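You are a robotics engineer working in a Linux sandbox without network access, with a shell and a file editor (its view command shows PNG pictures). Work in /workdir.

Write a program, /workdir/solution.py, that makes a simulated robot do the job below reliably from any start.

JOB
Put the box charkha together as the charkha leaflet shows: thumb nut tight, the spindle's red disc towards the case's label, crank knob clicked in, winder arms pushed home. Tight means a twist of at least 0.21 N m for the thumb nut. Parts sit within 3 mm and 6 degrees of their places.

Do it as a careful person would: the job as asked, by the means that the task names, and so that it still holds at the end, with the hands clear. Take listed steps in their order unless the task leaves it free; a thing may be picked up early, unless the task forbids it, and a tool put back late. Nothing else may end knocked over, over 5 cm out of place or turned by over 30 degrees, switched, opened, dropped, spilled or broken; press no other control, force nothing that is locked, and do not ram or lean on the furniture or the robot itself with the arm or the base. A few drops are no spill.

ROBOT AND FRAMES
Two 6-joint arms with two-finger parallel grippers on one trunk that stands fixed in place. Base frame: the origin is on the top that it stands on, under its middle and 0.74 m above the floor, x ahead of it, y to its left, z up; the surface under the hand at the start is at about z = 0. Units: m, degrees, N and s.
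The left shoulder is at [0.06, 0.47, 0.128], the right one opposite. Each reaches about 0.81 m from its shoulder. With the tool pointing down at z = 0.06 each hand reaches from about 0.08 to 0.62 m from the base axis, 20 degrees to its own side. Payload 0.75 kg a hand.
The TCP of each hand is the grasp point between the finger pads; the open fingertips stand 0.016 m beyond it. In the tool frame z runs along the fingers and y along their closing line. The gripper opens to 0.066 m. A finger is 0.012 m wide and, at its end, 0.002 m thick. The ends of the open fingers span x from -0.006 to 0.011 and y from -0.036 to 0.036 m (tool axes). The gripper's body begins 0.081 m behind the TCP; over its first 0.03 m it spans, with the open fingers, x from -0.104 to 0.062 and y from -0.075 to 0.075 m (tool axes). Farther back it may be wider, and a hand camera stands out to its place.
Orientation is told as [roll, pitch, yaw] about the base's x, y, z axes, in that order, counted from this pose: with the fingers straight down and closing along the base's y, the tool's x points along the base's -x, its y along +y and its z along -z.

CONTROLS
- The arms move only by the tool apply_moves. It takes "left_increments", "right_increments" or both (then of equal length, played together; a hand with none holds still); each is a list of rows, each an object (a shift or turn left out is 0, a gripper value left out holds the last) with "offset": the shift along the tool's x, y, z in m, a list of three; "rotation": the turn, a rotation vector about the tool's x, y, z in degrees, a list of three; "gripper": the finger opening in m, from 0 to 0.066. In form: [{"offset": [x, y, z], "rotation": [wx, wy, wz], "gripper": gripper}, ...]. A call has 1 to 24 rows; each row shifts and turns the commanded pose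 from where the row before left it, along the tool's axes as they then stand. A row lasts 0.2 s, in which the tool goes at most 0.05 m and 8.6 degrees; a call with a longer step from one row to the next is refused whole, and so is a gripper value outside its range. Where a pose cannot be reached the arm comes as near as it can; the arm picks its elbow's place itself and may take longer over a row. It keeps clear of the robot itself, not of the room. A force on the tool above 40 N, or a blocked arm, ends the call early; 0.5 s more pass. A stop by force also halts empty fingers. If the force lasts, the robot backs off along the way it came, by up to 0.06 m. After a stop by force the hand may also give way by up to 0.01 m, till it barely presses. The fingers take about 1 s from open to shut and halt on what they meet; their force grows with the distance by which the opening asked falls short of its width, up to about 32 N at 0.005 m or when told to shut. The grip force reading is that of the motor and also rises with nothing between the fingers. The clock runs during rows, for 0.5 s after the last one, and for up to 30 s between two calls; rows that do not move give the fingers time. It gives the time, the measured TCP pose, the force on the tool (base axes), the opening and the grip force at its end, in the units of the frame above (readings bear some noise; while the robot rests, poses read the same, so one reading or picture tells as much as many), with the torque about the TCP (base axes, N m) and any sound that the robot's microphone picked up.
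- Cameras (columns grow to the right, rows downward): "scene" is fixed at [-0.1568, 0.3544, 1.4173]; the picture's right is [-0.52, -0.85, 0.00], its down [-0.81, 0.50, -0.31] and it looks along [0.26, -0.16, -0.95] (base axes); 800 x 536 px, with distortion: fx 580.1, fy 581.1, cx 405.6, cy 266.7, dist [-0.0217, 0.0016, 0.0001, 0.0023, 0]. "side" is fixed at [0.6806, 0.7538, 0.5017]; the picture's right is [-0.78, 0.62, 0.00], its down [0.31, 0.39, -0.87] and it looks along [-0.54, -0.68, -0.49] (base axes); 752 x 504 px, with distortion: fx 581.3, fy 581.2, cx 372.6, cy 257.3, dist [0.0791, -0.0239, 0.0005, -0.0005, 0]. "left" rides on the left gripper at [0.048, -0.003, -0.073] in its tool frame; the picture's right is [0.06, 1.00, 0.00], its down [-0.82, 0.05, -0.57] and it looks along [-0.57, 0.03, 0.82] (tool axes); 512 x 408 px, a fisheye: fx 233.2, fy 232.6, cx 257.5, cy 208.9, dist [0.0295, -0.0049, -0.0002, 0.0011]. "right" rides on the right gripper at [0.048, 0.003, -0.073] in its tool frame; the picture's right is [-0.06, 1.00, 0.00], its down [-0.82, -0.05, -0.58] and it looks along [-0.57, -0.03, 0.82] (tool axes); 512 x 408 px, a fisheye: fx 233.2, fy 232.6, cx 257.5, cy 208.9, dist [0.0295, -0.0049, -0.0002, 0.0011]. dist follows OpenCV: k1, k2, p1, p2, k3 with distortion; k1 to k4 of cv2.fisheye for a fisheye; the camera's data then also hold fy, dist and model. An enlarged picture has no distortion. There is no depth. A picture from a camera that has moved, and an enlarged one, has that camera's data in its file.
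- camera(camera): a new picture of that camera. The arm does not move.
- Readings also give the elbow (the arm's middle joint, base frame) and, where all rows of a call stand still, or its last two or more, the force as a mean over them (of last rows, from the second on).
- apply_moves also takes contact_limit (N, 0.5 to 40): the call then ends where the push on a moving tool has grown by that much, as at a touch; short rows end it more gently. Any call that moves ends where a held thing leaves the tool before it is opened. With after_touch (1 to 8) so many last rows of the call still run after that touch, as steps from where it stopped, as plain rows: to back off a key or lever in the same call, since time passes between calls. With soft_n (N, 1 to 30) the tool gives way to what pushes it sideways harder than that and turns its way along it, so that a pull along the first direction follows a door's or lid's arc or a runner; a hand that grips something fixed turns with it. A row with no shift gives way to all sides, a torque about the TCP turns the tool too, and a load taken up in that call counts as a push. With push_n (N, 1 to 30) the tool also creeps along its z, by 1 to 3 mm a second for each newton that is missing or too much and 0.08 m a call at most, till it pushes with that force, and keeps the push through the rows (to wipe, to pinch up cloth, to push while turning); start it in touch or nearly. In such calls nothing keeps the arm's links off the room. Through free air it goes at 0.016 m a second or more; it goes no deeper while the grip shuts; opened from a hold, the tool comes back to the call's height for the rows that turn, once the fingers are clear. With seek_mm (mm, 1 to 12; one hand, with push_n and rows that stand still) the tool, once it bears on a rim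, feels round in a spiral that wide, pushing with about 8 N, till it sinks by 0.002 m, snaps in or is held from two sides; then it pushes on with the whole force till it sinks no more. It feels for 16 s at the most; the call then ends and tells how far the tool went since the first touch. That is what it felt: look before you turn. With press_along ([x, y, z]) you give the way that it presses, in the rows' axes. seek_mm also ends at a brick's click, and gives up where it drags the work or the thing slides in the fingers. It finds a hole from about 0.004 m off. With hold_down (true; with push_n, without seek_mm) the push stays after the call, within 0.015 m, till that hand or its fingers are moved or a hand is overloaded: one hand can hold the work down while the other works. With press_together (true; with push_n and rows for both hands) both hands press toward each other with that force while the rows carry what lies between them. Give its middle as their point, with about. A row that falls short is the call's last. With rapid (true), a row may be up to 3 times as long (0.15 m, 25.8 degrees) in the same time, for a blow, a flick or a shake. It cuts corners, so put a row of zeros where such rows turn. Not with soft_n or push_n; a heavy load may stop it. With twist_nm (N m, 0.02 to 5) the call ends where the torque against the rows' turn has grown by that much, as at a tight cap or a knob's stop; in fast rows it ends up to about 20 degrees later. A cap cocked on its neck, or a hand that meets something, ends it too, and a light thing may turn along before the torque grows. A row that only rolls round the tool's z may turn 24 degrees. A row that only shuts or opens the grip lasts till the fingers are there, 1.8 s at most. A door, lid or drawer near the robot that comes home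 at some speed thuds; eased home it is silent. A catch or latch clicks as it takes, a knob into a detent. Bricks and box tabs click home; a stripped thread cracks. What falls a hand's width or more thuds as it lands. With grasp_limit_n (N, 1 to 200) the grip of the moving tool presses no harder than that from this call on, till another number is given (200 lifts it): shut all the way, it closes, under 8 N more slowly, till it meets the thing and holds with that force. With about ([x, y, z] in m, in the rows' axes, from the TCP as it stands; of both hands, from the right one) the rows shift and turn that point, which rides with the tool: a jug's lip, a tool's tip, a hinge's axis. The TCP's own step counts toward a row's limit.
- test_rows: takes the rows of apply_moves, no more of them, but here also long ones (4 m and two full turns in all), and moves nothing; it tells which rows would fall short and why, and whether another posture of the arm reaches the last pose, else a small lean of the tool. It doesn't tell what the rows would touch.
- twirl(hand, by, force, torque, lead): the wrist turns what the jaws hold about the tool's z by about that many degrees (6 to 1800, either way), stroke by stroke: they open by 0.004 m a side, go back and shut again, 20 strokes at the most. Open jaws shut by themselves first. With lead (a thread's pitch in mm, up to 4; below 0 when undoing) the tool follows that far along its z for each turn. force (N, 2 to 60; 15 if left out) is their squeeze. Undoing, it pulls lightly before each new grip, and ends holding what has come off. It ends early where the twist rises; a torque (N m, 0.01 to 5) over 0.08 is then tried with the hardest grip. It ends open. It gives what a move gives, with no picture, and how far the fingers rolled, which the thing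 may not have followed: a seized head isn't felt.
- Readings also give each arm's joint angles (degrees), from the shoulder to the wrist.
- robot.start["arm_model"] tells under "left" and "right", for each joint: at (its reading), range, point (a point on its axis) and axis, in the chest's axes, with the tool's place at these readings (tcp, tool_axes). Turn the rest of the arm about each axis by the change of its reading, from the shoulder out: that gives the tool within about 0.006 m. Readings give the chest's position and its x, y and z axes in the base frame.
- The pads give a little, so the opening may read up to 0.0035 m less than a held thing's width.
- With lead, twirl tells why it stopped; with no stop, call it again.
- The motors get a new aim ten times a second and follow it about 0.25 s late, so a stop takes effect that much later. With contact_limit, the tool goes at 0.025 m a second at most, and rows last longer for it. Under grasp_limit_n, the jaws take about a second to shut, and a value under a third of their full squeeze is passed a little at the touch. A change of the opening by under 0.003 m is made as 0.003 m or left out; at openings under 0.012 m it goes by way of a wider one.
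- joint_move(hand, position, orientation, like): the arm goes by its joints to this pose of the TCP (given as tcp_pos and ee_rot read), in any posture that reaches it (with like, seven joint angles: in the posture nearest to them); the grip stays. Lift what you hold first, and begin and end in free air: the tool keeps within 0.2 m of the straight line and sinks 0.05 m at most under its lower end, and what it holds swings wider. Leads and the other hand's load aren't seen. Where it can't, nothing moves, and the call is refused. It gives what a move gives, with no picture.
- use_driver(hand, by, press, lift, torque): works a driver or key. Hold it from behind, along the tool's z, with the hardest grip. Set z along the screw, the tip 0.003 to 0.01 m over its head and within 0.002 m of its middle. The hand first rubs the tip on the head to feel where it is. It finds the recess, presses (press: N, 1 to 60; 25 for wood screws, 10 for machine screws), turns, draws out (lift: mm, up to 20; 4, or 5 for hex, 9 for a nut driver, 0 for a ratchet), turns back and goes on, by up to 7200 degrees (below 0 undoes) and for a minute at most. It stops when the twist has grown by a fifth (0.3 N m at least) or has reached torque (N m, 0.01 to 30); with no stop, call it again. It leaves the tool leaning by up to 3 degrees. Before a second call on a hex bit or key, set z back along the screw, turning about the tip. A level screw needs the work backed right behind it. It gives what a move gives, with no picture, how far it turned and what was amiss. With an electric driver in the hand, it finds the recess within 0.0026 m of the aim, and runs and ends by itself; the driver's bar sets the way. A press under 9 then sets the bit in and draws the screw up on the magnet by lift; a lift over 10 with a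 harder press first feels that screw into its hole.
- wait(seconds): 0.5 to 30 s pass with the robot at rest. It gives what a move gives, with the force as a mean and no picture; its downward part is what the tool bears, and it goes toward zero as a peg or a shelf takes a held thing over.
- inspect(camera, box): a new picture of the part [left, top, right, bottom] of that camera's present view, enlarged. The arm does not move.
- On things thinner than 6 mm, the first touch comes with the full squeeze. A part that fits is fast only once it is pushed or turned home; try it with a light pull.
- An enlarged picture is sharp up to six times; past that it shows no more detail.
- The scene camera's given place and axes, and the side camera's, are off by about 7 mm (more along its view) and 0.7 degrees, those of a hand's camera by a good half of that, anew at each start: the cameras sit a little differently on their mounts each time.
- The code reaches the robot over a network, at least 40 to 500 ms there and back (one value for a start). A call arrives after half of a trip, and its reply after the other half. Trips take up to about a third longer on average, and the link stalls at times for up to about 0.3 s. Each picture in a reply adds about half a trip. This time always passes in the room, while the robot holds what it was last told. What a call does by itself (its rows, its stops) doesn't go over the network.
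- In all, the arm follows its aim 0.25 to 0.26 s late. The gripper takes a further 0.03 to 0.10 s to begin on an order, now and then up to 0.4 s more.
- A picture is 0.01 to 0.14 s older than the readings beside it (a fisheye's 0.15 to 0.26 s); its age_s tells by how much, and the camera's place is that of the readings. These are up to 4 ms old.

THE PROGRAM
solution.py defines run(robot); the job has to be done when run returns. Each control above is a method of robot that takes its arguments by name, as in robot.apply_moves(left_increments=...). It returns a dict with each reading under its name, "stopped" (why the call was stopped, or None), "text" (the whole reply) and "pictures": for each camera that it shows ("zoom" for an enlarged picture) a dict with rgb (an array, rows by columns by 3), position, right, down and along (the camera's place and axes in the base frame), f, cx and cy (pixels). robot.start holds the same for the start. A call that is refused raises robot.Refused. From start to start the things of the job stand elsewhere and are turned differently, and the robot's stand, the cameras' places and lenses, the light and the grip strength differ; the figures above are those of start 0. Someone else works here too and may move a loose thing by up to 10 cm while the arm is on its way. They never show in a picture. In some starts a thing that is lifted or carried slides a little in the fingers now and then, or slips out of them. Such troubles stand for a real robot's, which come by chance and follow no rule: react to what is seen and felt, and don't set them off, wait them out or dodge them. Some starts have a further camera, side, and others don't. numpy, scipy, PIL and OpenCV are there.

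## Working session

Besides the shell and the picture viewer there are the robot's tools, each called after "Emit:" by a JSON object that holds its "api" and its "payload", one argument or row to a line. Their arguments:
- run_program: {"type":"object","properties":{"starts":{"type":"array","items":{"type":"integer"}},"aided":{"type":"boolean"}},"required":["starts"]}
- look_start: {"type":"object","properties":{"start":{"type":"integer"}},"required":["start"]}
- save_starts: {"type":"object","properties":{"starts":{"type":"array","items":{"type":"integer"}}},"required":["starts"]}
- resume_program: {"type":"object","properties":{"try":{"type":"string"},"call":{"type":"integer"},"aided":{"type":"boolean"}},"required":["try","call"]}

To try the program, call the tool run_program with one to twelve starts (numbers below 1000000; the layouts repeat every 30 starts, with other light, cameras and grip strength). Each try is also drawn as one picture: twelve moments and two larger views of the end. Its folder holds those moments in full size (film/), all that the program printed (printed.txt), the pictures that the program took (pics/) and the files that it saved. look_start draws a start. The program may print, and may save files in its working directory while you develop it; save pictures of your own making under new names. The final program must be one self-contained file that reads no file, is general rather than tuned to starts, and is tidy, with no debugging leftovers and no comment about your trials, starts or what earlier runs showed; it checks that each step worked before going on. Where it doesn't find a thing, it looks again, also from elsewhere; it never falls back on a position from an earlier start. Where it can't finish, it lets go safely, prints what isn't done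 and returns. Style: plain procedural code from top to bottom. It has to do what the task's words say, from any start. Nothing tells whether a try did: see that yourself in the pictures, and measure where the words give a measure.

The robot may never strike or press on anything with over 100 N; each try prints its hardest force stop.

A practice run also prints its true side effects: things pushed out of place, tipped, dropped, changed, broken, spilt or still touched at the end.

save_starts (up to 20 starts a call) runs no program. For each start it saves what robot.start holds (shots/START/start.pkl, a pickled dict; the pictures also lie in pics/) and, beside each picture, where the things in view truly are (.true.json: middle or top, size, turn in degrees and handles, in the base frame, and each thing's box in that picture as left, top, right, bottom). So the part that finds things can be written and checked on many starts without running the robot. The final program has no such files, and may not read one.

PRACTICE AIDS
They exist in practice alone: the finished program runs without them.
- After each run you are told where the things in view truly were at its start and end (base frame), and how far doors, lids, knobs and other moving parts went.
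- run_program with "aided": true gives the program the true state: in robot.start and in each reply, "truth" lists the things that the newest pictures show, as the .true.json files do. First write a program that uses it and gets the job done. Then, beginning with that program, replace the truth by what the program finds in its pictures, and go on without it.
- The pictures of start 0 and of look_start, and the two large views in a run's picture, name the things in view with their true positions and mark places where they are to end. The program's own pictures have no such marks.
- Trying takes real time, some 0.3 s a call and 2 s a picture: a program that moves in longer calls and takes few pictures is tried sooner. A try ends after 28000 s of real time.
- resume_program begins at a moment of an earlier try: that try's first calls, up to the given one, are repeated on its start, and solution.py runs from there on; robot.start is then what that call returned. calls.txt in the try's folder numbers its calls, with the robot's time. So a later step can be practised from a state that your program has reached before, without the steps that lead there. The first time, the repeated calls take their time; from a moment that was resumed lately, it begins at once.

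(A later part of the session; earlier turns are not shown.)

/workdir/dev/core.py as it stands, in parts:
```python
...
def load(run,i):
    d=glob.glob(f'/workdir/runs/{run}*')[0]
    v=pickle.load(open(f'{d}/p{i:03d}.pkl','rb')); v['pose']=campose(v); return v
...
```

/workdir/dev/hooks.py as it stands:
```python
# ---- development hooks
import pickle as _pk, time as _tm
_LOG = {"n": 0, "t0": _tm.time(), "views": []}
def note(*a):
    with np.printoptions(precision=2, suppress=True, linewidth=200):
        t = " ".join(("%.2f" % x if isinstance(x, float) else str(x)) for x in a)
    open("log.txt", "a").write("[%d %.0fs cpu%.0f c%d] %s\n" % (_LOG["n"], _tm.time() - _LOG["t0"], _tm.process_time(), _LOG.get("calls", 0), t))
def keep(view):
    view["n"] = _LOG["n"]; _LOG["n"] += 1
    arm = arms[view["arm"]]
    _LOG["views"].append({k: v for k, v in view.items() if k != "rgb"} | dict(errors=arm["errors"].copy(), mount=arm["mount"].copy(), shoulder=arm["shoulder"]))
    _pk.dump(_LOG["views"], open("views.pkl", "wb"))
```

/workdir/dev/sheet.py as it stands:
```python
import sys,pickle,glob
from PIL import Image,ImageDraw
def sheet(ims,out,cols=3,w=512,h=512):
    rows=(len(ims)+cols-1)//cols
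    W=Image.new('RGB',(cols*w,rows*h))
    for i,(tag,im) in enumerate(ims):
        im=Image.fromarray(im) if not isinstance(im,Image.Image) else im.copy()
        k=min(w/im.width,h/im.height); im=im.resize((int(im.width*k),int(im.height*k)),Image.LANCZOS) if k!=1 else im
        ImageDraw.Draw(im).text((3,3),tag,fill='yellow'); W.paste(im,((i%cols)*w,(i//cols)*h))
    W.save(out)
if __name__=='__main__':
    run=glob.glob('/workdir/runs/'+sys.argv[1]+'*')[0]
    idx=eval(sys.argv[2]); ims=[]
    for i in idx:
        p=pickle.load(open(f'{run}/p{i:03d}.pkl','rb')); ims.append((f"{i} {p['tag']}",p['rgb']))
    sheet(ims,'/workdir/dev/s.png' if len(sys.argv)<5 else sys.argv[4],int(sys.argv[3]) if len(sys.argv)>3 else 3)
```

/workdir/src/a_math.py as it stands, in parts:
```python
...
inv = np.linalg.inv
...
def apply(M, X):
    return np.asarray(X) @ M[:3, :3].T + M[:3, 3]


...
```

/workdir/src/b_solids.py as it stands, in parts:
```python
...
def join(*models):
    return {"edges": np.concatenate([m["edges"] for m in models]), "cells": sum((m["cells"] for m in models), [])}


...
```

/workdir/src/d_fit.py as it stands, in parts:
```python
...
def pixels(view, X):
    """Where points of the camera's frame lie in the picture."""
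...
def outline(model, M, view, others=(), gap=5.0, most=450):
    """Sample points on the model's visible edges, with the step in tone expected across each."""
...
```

Emit:
{"api": "run_program", "payload": {
  "starts": [0,1]
}}

```text
start 0: the program ran to its end; ended at 61 s after 52 calls; force stops 0; side effects: none; picture: runs/010_start0/film.png
truly, at the start (base frame, m): brass bush middle [0.081, 0.063, 0.006], turned -117.0 degrees; brass bush middle [0.381, -0.194, 0.006], turned 129.0 degrees; large wheel middle [0.254, -0.268, 0.016], turned 6.0 degrees; small wheel middle [0.446, -0.325, 0.02], turned 142.0 degrees; spindle holder middle [0.421, 0.226, 0.023], turned 133.0 degrees; spindle middle [0.391, 0.043, 0.021], turned 169.0 degrees; winder hub middle [0.407, 0.388, 0.021], turned 135.0 degrees; winder arm middle [0.139, 0.067, 0.02], turned -82.0 degrees; winder arm middle [0.204, 0.334, 0.02], turned 121.0 degrees; winder arm middle [0.035, 0.332, 0.02], turned -136.0 degrees; winder arm middle [0.033, 0.109, 0.02], turned 73.0 degrees; crank knob middle [0.462, -0.016, 0.009], turned 44.0 degrees; thumb nut middle [0.097, -0.091, 0.009], turned -148.0 degrees; charkha case middle [0.25, 0.03, 0.043], turned -90.0 degrees; spindle rest middle [0.388, 0.023, 0.013], turned -101.0 degrees; knob block middle [0.44, -0.095, 0.01], turned -90.0 degrees
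truly, at the end (base frame, m): brass bush middle [0.081, 0.063, 0.006], turned -117.0 degrees; brass bush middle [0.381, -0.194, 0.006], turned 129.0 degrees; large wheel middle [0.254, -0.268, 0.016], turned 6.0 degrees; small wheel middle [0.446, -0.325, 0.02], turned 142.0 degrees; spindle holder middle [0.421, 0.226, 0.023], turned 133.0 degrees; spindle middle [0.391, 0.043, 0.021], turned 169.0 degrees; winder hub middle [0.407, 0.388, 0.021], turned 135.0 degrees; winder arm middle [0.139, 0.067, 0.02], turned -82.0 degrees; winder arm middle [0.204, 0.334, 0.02], turned 121.0 degrees; winder arm middle [0.035, 0.332, 0.02], turned -136.0 degrees; winder arm middle [0.033, 0.109, 0.02], turned 73.0 degrees; crank knob middle [0.462, -0.016, 0.009], turned 44.0 degrees; thumb nut middle [0.097, -0.091, 0.009], turned -148.0 degrees; charkha case middle [0.25, 0.03, 0.043], turned -90.0 degrees; spindle rest middle [0.388, 0.023, 0.013], turned -101.0 degrees; dobby lag middle [0.285, -0.422, 0.009], turned 0.0 degrees

start 1: the program ran to its end; ended at 72 s after 52 calls; force stops 0; side effects: none; picture: runs/010_start1/film.png
truly, at the start (base frame, m): brass bush middle [0.509, 0.169, 0.006], turned 54.0 degrees; brass bush middle [0.128, 0.151, 0.006], turned 6.0 degrees; large wheel middle [0.152, -0.12, 0.016], turned -52.0 degrees; small wheel middle [0.379, -0.115, 0.02], turned -28.0 degrees; spindle holder middle [0.445, 0.352, 0.023], turned 175.0 degrees; spindle middle [0.43, 0.204, 0.021], turned -173.0 degrees; winder hub middle [0.49, 0.479, 0.021], turned -172.0 degrees; winder arm middle [0.271, 0.469, 0.02], turned -69.0 degrees; winder arm middle [0.475, 0.578, 0.02], turned 98.0 degrees; winder arm middle [0.197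, 0.544, 0.02], turned 105.0 degrees; winder arm middle [0.396, 0.603, 0.02], turned 56.0 degrees; crank knob middle [0.414, 0.094, 0.009], turned 100.0 degrees; thumb nut middle [0.173, 0.087, 0.009], turned 128.0 degrees; dobby lag middle [0.335, -0.44, 0.009], turned 0.0 degrees; dobby lag middle [0.335, -0.384, 0.009], turned 0.0 degrees; dobby lag middle [0.335, -0.328, 0.009], turned 0.0 degrees
truly, at the end (base frame, m): brass bush middle [0.509, 0.169, 0.006], turned 54.0 degrees; brass bush middle [0.128, 0.151, 0.006], turned 6.0 degrees; large wheel middle [0.152, -0.12, 0.016], turned -52.0 degrees; small wheel middle [0.379, -0.115, 0.02], turned -28.0 degrees; spindle holder middle [0.445, 0.352, 0.023], turned 175.0 degrees; spindle middle [0.43, 0.204, 0.021], turned -173.0 degrees; winder hub middle [0.49, 0.479, 0.021], turned -172.0 degrees; winder arm middle [0.271, 0.469, 0.02], turned -69.0 degrees; winder arm middle [0.475, 0.578, 0.02], turned 98.0 degrees; winder arm middle [0.197, 0.544, 0.02], turned 105.0 degrees; winder arm middle [0.396, 0.603, 0.02], turned 56.0 degrees; crank knob middle [0.414, 0.094, 0.009], turned 100.0 degrees; thumb nut middle [0.173, 0.087, 0.009], turned 128.0 degrees; charkha case middle [0.3, 0.18, 0.043], turned -90.0 degrees; spindle rest middle [0.433, 0.185, 0.013], turned -83.0 degrees; dobby lag middle [0.335, -0.44, 0.009], turned 0.0 degrees
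```

```bash
cd /workdir; cat runs/010_start1/log.txt; ls runs/010_start1/pics | head -12; cat > dev/lib.py <<'E'
import glob,pickle,sys,json,time,os
exec(compile(''.join(open(f).read() for f in sorted(glob.glob('/workdir/src/*.py'))),'src','exec'))
from PIL import Image
from sheet import sheet
np.set_printoptions(precision=2,suppress=True,linewidth=200)
def note(*a): print(*[('%.2f'%x if isinstance(x,float) else x) for x in a])
def keep(v): pass
def rundir(r): return glob.glob(f'/workdir/runs/{r}')[0]
def views_of(run,idx=None):
    d=rundir(run); V=pickle.load(open(d+'/views.pkl','rb'))
    F=[f for f in sorted(glob.glob(d+'/pics/*.png')) if not os.path.basename(f).startswith('000_')]
    F=F[len(F)-len(V):] if len(F)>len(V)+1 else F
    out=[]
    for k in (range(len(V)) if idx is None else idx):
        V[k]['rgb']=np.array(Image.open(F[k]).convert('RGB')); out.append(V[k])
    return out
def draw(v,items,others=(),scale=1,gamma=.8):
    im=cv2.resize((255*(v['rgb']/255.)**gamma).astype(np.uint8),None,fx=scale,fy=scale,interpolation=cv2.INTER_CUBIC)
    for k,(m,M) in enumerate(items):
        s=outline(m,M,v,[o for j,o in enumerate(items) if j!=k]+list(others),4/scale,1500)
        for p in (pixels(v,apply(inv(v['pose'])@M,s['X']))+.5)*scale-.5:
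            x,y=int(round(p[0])),int(round(p[1])); im[y,x:x+2]=[(0,255,0),(0,255,255),(255,0,255)][k%3]
    return im
E
cd dev; python3 -c "
from lib import *
sheet([(str(v['n']),v['rgb']) for v in views_of('010_start0')],'s.png',6,340,290)"
```

```text
[5 27s cpu0 c0] right 0.09 -0.32 [ 0.13 -0.31  0.25] [ 60.35 -32.75 115.62   5.22 101.73  46.23]
[6 32s cpu0 c0] right 0.30 -0.32 [ 0.34 -0.33  0.25] [23.7  -5.96 92.6   4.13 98.91 39.22]
[7 36s cpu0 c0] right 0.50 -0.32 [ 0.48 -0.33  0.25] [17.9  13.82 67.27  0.02 93.42 32.88]
[8 41s cpu1 c0] right 0.50 -0.06 [ 0.46 -0.13  0.24] [37.08 21.28 61.27  7.36 79.46 34.67]
[9 46s cpu1 c0] right 0.30 -0.06 [ 0.33 -0.07  0.25] [ 53.09  30.85  40.87   6.76 110.66  69.85]
[9 48s cpu1 c0] cut short right None ["right hand out of reach, approached as far as the arm can: row 5 (row 5: the arm would meet the robot's body; short by 0.012 m and 2.0 degrees)"]
[9 50s cpu1 c0] cut short right None ["right hand out of reach, approached as far as the arm can: row 1 (row 1: the arm would meet the robot's body; short by 0.006 m and 5.0 degrees)"]
[9 52s cpu1 c0] cut short right None ["right hand out of reach, approached as far as the arm can: row 1 (row 1: the arm would meet the robot's body; short by 0.005 m and 6.0 degrees)"]
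[9 52s cpu1 c0] right 0.09 -0.06 None None
[10 59s cpu1 c0] right -90 [ 0.29 -0.04  0.18] [ 60.    22.91  67.02   5.16  85.33 130.01]
[11 67s cpu1 c0] right 90 [ 0.3  -0.    0.18] [61.32 33.56 49.16  4.6  93.72 -8.38]
[16 94s cpu1 c0] left 0.09 0.18 [0.13 0.17 0.25] [-73.56  -8.18  94.93  -5.87  96.92 -59.07]
[17 99s cpu1 c0] left 0.30 0.18 [0.34 0.19 0.25] [-41.98   8.85  75.07  -5.82 100.06 -58.17]
[18 104s cpu1 c0] left 0.50 0.18 [0.5  0.23 0.25] [-25.15  26.9   47.94  -8.37  99.2  -40.89]
[19 108s cpu1 c0] left 0.50 0.44 [0.5  0.42 0.26] [ -9.86  17.41  61.62   6.85 100.29 -24.77]
[20 114s cpu1 c0] left 0.30 0.44 [0.34 0.45 0.25] [ -2.27 -11.28  98.16  -2.07  99.29 -17.7 ]
[21 119s cpu1 c0] left 0.09 0.44 [0.13 0.45 0.25] [ -6.95 -51.58 124.27  -2.68 112.88 -22.99]
[22 127s cpu1 c0] left -90 [0.29 0.09 0.18] [-58.88  22.06  68.82   1.46  95.86  11.39]
[23 136s cpu1 c0] left 90 [0.29 0.17 0.18] [ -49.46    2.17   96.59   -5.99   77.63 -118.48]
000_left.json
000_left.png
000_right.json
000_right.png
000_scene.json
000_scene.png
000_side.json
000_side.png
007_right.json
007_right.png
008_zoom.json
008_zoom.png
```

View /workdir/dev/s.png

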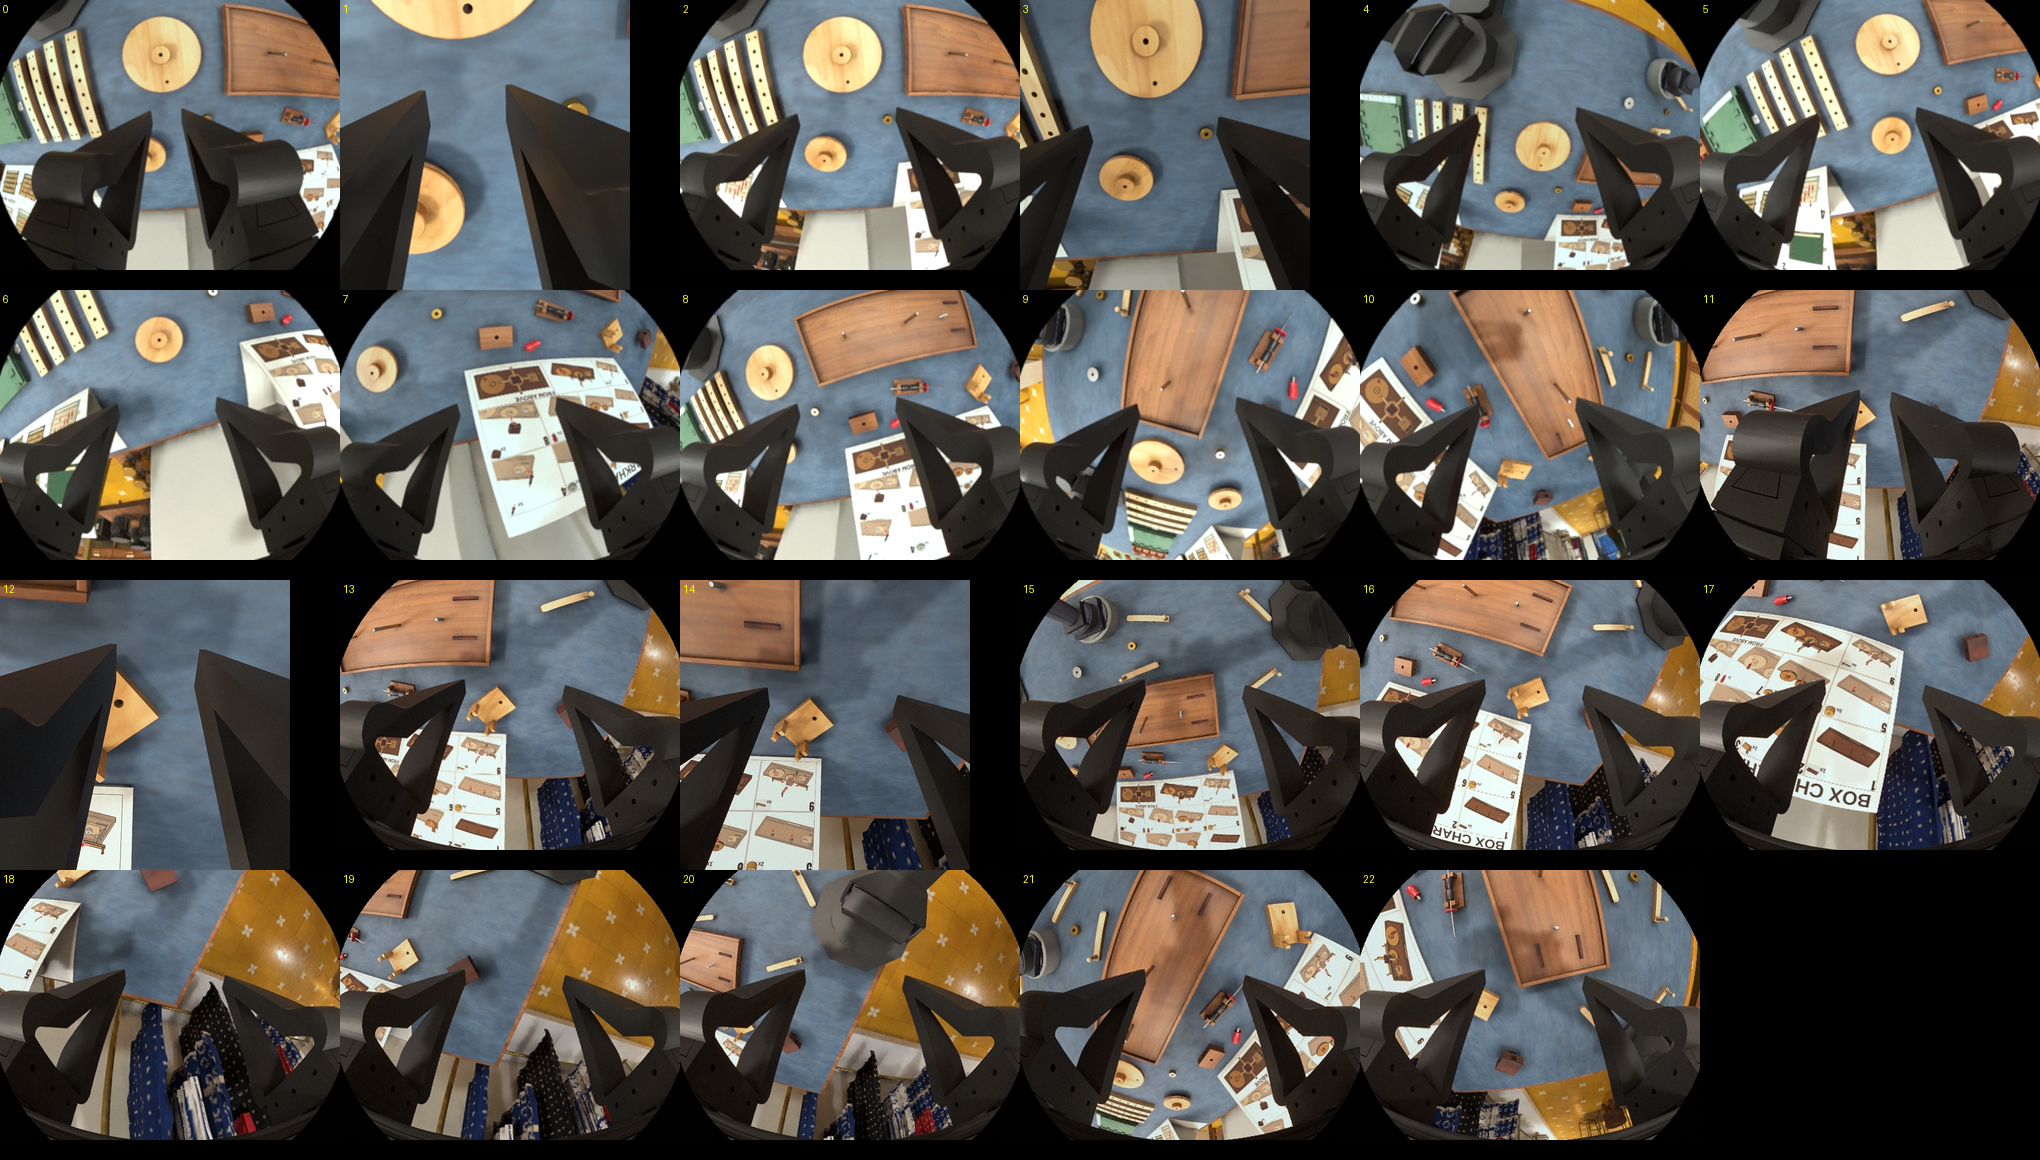

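```bash
cd /workdir; ls; wc -l src/*.py dev/*.py; cat build.sh
```

```text
build.sh
dev
pics
runs
shots
solution.py
src
start0
   94 src/a_math.py
   90 src/b_solids.py
  101 src/c_models.py
  198 src/d_fit.py
  161 src/e_arm.py
  116 src/f_clear.py
   56 src/g_look.py
   68 dev/core.py
   37 dev/d_case.py
   13 dev/d_case2.py
   23 dev/d_fing.py
    9 dev/d_fing2.py
   36 dev/d_parts.py
   65 dev/dims.py
   55 dev/drv.py
    7 dev/e1.py
   12 dev/em.py
   30 dev/em2.py
   25 dev/em3.py
   12 dev/fr1.py
   11 dev/fr2.py
   13 dev/fr3.py
   24 dev/fr4.py
   12 dev/hooks.py
   46 dev/kin.py
   23 dev/lib.py
   16 dev/sheet.py
   24 dev/t.py
   12 dev/t2.py
   22 dev/tri.py
    8 dev/truth.py
    9 dev/v1.py
  104 dev/vis.py
   23 dev/x_survey.py
 1555 total
#!/bin/bash
# build.sh [dev script]: concatenates src into solution.py; "final" strips the debug lines
cd /workdir
if [ "$1" == final ]; then cat src/*.py | grep -v '#DBG' > solution.py
else cat src/*.py dev/hooks.py ${1:+dev/$1.py} > solution.py; fi
python3 -c "import ast;ast.parse(open('solution.py').read())" && wc -l solution.py
```

```bash
cd /workdir; cat src/a_math.py src/b_solids.py src/c_models.py
```

```text
"""Put the box charkha together, part by part, in the order of its leaflet.

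The hand cameras do all the measuring: 3D models of the parts, the case and the
fingers are fitted to the edges in their pictures.
"""
from functools import lru_cache

import numpy as np
import cv2
from scipy.optimize import least_squares
from scipy.spatial.transform import Rotation

MM = 1e-3
DEG = np.pi / 180
UP = np.array([0.0, 0.0, 1.0])
inv = np.linalg.inv
norm = np.linalg.norm


# ---------------------------------------------------------------- poses

def rot_x(a):
    c, s = np.cos(a), np.sin(a)
    return np.array([[1, 0, 0], [0, c, -s], [0, s, c]])


def rot_y(a):
    c, s = np.cos(a), np.sin(a)
    return np.array([[c, 0, s], [0, 1, 0], [-s, 0, c]])


def rot_z(a):
    c, s = np.cos(a), np.sin(a)
    return np.array([[c, -s, 0], [s, c, 0], [0, 0, 1]])


def rot(vector):
    return cv2.Rodrigues(np.asarray(vector, float))[0]


def rotvec(R):
    return Rotation.from_matrix(R[:3, :3]).as_rotvec()


def pose(R=np.eye(3), p=(0, 0, 0)):
    M = np.eye(4)
    M[:3, :3] = R
    M[:3, 3] = p
    return M


def shift(x, y, z):
    return pose(p=(x, y, z))


def twist(x):
    """Pose from a shift and a rotation vector."""
    return pose(rot(x[3:6]), x[:3])


def untwist(M):
    return np.r_[M[:3, 3], rotvec(M)]


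def apply(M, X):
    return np.asarray(X) @ M[:3, :3].T + M[:3, 3]


def unit(v):
    return v / (norm(v, axis=-1, keepdims=True) + 1e-15)


def wrap(a, period=2 * np.pi):
    return (a + period / 2) % period - period / 2


def heading(v):
    return np.arctan2(v[1], v[0])


def tilt_of(M):
    return np.arccos(np.clip(M[2, 2], -1, 1))


def turn_onto(a, b):
    """The shortest rotation that takes the direction a to the direction b."""
    axis = np.cross(a, b)
    return rot(unit(axis) * np.arctan2(norm(axis), np.dot(a, b)))


def upright(p, yaw=0.0):
    return pose(rot_z(yaw), p)


# ---------------------------------------------------------------- solid models (sizes in mm)

def cell(normals, points, corners, colour):
    """A convex piece of a model: its planes, bounding sphere and colour."""
    corners = corners.reshape(-1, 3)
    middle = (corners.min(0) + corners.max(0)) / 2
    return {"planes": np.c_[normals, (normals * points).sum(1)], "corners": corners, "middle": middle,
            "radius": norm(corners - middle, axis=1).max(), "colour": np.array(colour, float)}


def loft(rings, colour):
    """A solid through parallel convex polygons. An edge is its two ends and its two face normals."""
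    V = np.asarray(rings, float) * MM
    cap = unit(np.cross(V[0], np.roll(V[0], -1, 0)).sum(0))
    if cap @ (V[-1].mean(0) - V[0].mean(0)) < 0:
        V, cap = V[:, ::-1], -cap
    W = np.roll(V, -1, 1)
    n = unit(np.cross(W[1:] - V[:-1], V[1:] - W[:-1]))
    caps = np.tile(cap, (1, V.shape[1], 1))
    bands = np.concatenate([-caps, n, caps])
    edges = np.concatenate([np.stack([V, W, bands[:-1], bands[1:]], 2).reshape(-1, 4, 3),
                            np.stack([V[:-1], V[1:], n, np.roll(n, 1, 1)], 2).reshape(-1, 4, 3)])
    cells = [cell(np.vstack([n[k], -cap, cap]), np.vstack([V[k], V[k, 0], V[k + 1, 0]]), V[k:k + 2], colour)
             for k in range(len(V) - 1) if (V[k + 1, 0] - V[k, 0]) @ cap > 1e-6]
    return {"edges": edges, "cells": cells}


def rect(x0, x1, y0, y1, z):
    return [(x0, y0, z), (x1, y0, z), (x1, y1, z), (x0, y1, z)]


def circle(r, z, x=0.0, y=0.0, n=32):
    a = np.arange(n) * 2 * np.pi / n
    r = r * (1 + (np.pi / n) ** 2 / 3)
    return np.c_[x + r * np.cos(a), y + r * np.sin(a), np.full(n, z)]


def box(x0, x1, y0, y1, z0, z1, colour):
    return loft([rect(x0, x1, y0, y1, z0), rect(x0, x1, y0, y1, z1)], colour)


def lathe(profile, colour, x=0.0, y=0.0, n=32):
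    return loft([circle(r, z, x, y, n) for r, z in profile], colour)


def bulk(model):
    """The model as something that only hides what lies behind it."""
    return {"edges": model["edges"][:0], "cells": model["cells"]}


def opening(ring, normal, colour):
    """A hole's mouth, as a dark patch on a face."""
    ring, normal = np.asarray(ring, float), np.asarray(normal, float)
    patch = loft([ring - 0.1 * normal, ring + 0.02 * normal], colour)
    return {"edges": patch["edges"][len(ring):2 * len(ring)], "cells": patch["cells"]}


def join(*models):
    return {"edges": np.concatenate([m["edges"] for m in models]), "cells": sum((m["cells"] for m in models), [])}


def skin(model, gap=4 * MM):
    """Points all over a model's surface, about so far apart."""
    points = []
    for c in model["cells"]:
        low, high = c["corners"].reshape(2, -1, 1, 3)
        outlines = [low, high]
        for ring in (low, high):
            outlines += list(np.linspace(ring, ring.mean(0), 2 + int(norm(ring - ring.mean(0), axis=2).max() / gap)))
        outlines += list(np.linspace(low, high, 2 + int(norm(high - low, axis=2).max() / gap)))
        for ring in outlines:
            side = np.roll(ring, 1, 0) - ring
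            along = np.linspace(0, 1, 1 + int(norm(side, axis=2).max() / gap), endpoint=False)
            points.append((ring + along[:, None] * side).reshape(-1, 3))
    points = np.vstack(points)
    return points[np.unique(np.round(points / gap), axis=0, return_index=True)[1]]


def placed(model, M):
    R, p = M[:3, :3], M[:3, 3]
    edges = model["edges"] @ R.T
    edges[:, :2] += p
    cells = []
    for c in model["cells"]:
        n = c["planes"][:, :3] @ R.T
        cells.append(dict(c, planes=np.c_[n, c["planes"][:, 3] + n @ p], corners=apply(M, c["corners"]),
                          middle=apply(M, c["middle"])))
    return {"edges": edges, "cells": cells}


# ---------------------------------------------------------------- the kit and the gripper

CLOTH, PAPER, HOLE, BLACK = (95, 115, 135), (240, 235, 230), (45, 32, 22), (62, 60, 60)
TEAK, BEECH, ROSEWOOD, RED = (170, 115, 78), (225, 178, 112), (105, 64, 58), (215, 40, 45)
STEEL, BRASS, ALUMINIUM = (170, 158, 145), (205, 165, 60), (190, 192, 192)

FLOOR, STUD_X, TALL_X, SHORT_X = 13, -108, -22, 105
STUD_TOP, TALL_TOP, SHORT_TOP = 39, 85.5, 64
HOLDER_HOLE, NOTCH_X, CRANK_X, SOCKET_Z = 22, -26, 45, 31.2


def bore(r, z, x=0.0):
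    return opening(circle(r, z, x, 0, 16), UP, HOLE)


def case_fittings():
    pins = [lathe([(3, FLOOR), (3, top - 1.5), (2, top)], STEEL, x, 0, 12)
            for x, top in ((STUD_X, STUD_TOP), (TALL_X, TALL_TOP), (SHORT_X, SHORT_TOP))]
    return join(*pins, *[box(-166, -126, y - 3, y + 3, FLOOR, 18, ROSEWOOD) for y in (-33, 33)])


def case_model():
    rims = loft([rect(-190, 190, -80, 80, 0), rect(-190, 190, -80, 80, 21.7),
                 rect(-183, 183, -73, 73, 21.7001), rect(-183, 183, -73, 73, FLOOR)], TEAK)
    boards = [box(-190, 190, -80, 80, 0, FLOOR, TEAK)]
    boards += [box(-190, 190, 73 * s, 80 * s, 0, 21.7, TEAK) for s in (1, -1)]
    boards += [box(183 * s, 190 * s, -80, 80, 0, 21.7, TEAK) for s in (1, -1)]
    return join(dict(rims, cells=[]), *map(bulk, boards), case_fittings())


def holder_model():
    pieces = [box(-38, 38, -29, 29, 0, 12, BEECH), bore(3.6, 12, HOLDER_HOLE)]
    for s in (1, -1):
        pieces.append(box(NOTCH_X - 11, NOTCH_X + 11, 21 * s, 29 * s, 12, 34, BEECH))
        pieces += [loft([rect(NOTCH_X + k * gap, NOTCH_X + k * 11, 21 * s, 29 * s, z)
                         for gap, z in ((2, 34), (2, 40), (6, 46))], BEECH) for k in (1, -1)]
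    return join(*pieces)


def hub_model():
    socket = opening([(25, y, SOCKET_Z + z) for y, z in ((-6.3, -6.3), (6.3, -6.3), (6.3, 6.3), (-6.3, 6.3))],
                     (1, 0, 0), (15, 10, 10))
    return join(box(-25, 25, -25, 25, 20, 42, ROSEWOOD), lathe([(14, 0), (14, 20)], ROSEWOOD),
                *[placed(socket, upright((0, 0, 0), k * np.pi / 2)) for k in range(4)])


def winder_arm_model():
    bar = loft([[(x, -w, 6 - w), (x, w, 6 - w), (x, w, 6 + w), (x, -w, 6 + w)]
                for x, w in ((-44, 4.1), (-40, 6), (44, 6))], BEECH)
    return join(bar, lathe([(4.4, 12), (2.9, 24), (4.9, 36), (3.2, 39)], BEECH, 37, 0, 12))


def leaflet_model():
    return loft([[(0, y, 0), (193, y, 265), (330, y, 0)] for y in (-210, 210)], PAPER)


MODELS = {
    "case": case_model(),
    "leaflet": leaflet_model(),
    "spindle holder": holder_model(),
    "thumb nut": join(lathe([(13.7, 7), (13.7, 17)], ALUMINIUM), lathe([(8, 0), (8, 7)], ALUMINIUM), bore(3.1, 17)),
    "spindle": join(lathe([(1.7, -42), (1.7, 80), (0.8, 82)], STEEL, n=8), lathe([(11, 36), (11, 38)], RED),
                    lathe([(5.8, -19), (7, -17.5), (7, -4), (5, 0), (7, 4), (7, 17.5), (5.8, 19)], BLACK, n=16)),
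    "brass bush": join(lathe([(8.5, 0), (9, 0.5), (9, 11.5), (8.5, 12)], BRASS), bore(3.3, 12)),
    "small wheel": join(lathe([(44, 16), (44, 24.5)], BEECH, n=48), lathe([(15, 24.5), (15, 40)], BEECH),
                        lathe([(15, 0), (15, 16)], BEECH), bore(3.4, 40)),
    "large wheel": join(lathe([(64, 1), (64, 11.5)], BEECH, n=64), lathe([(14.5, 11.5), (14.5, 32)], BEECH),
                        bore(3.4, 32)),
    "crank knob": join(lathe([(2, 1), (2.9, 2.5), (2.9, 10.5)], STEEL, n=12),
                       lathe([(7.9, 10.5), (7.9, 12.5), (6.4, 18), (9, 30.5), (8.5, 37.4), (5.3, 41)], RED, n=20)),
    "winder hub": hub_model(),
    "winder arm": winder_arm_model(),
    "spindle rest": join(box(-32, 32, -18, 18, 0, 8, TEAK),
                         *[box(21 * s, 29 * s, 2.2 * k, 10 * k, 8, 25, TEAK) for s in (1, -1) for k in (1, -1)]),
    "knob block": join(box(-30, 30, -20, 20, 0, 20, TEAK), bore(3.5, 20)),
    "mast": lathe([(48, 0), (48, 40), (25, 60), (25, 400)], BLACK, n=12),
    "arm base": lathe([(103, 0), (103, 15), (72, 30), (72, 160)], BLACK, n=16),
}


def finger(side, g):
    return loft([rect(-20.3, 17.8, side * (g / 2 + 5.1), side * (g / 2 + 25.2), -35),
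                 rect(-1.9, 8, side * g / 2, side * (g / 2 + 1.5), 15.9)], BLACK)


@lru_cache(64)
def seen_fingers(g):
    """The fingers at an opening of g mm as the hand camera sees them, in the tool's frame."""
    return join(*[dict(finger(s, g), edges=finger(s, g)["edges"][4:]) for s in (1, -1)],
                *[bulk(box(-30, 28, s * (g / 2 + 5), s * (g / 2 + 70), -68, -27, BLACK)) for s in (1, -1)])


@lru_cache(64)
def gripper(g):
    """The room that the hand takes at an opening of g mm, with some to spare round its body."""
    return join(*[finger(s, g) for s in (1, -1)],
                *[box(-26, 24, s * (g / 2 + 4), s * (g / 2 + 44), -81, -30, BLACK) for s in (1, -1)],
                box(-110, 67, -80, 80, -150, -76, BLACK), box(28, 68, -22, 22, -81, -66, BLACK),
                box(-40, 40, -40, 40, -240, -150, BLACK))
```

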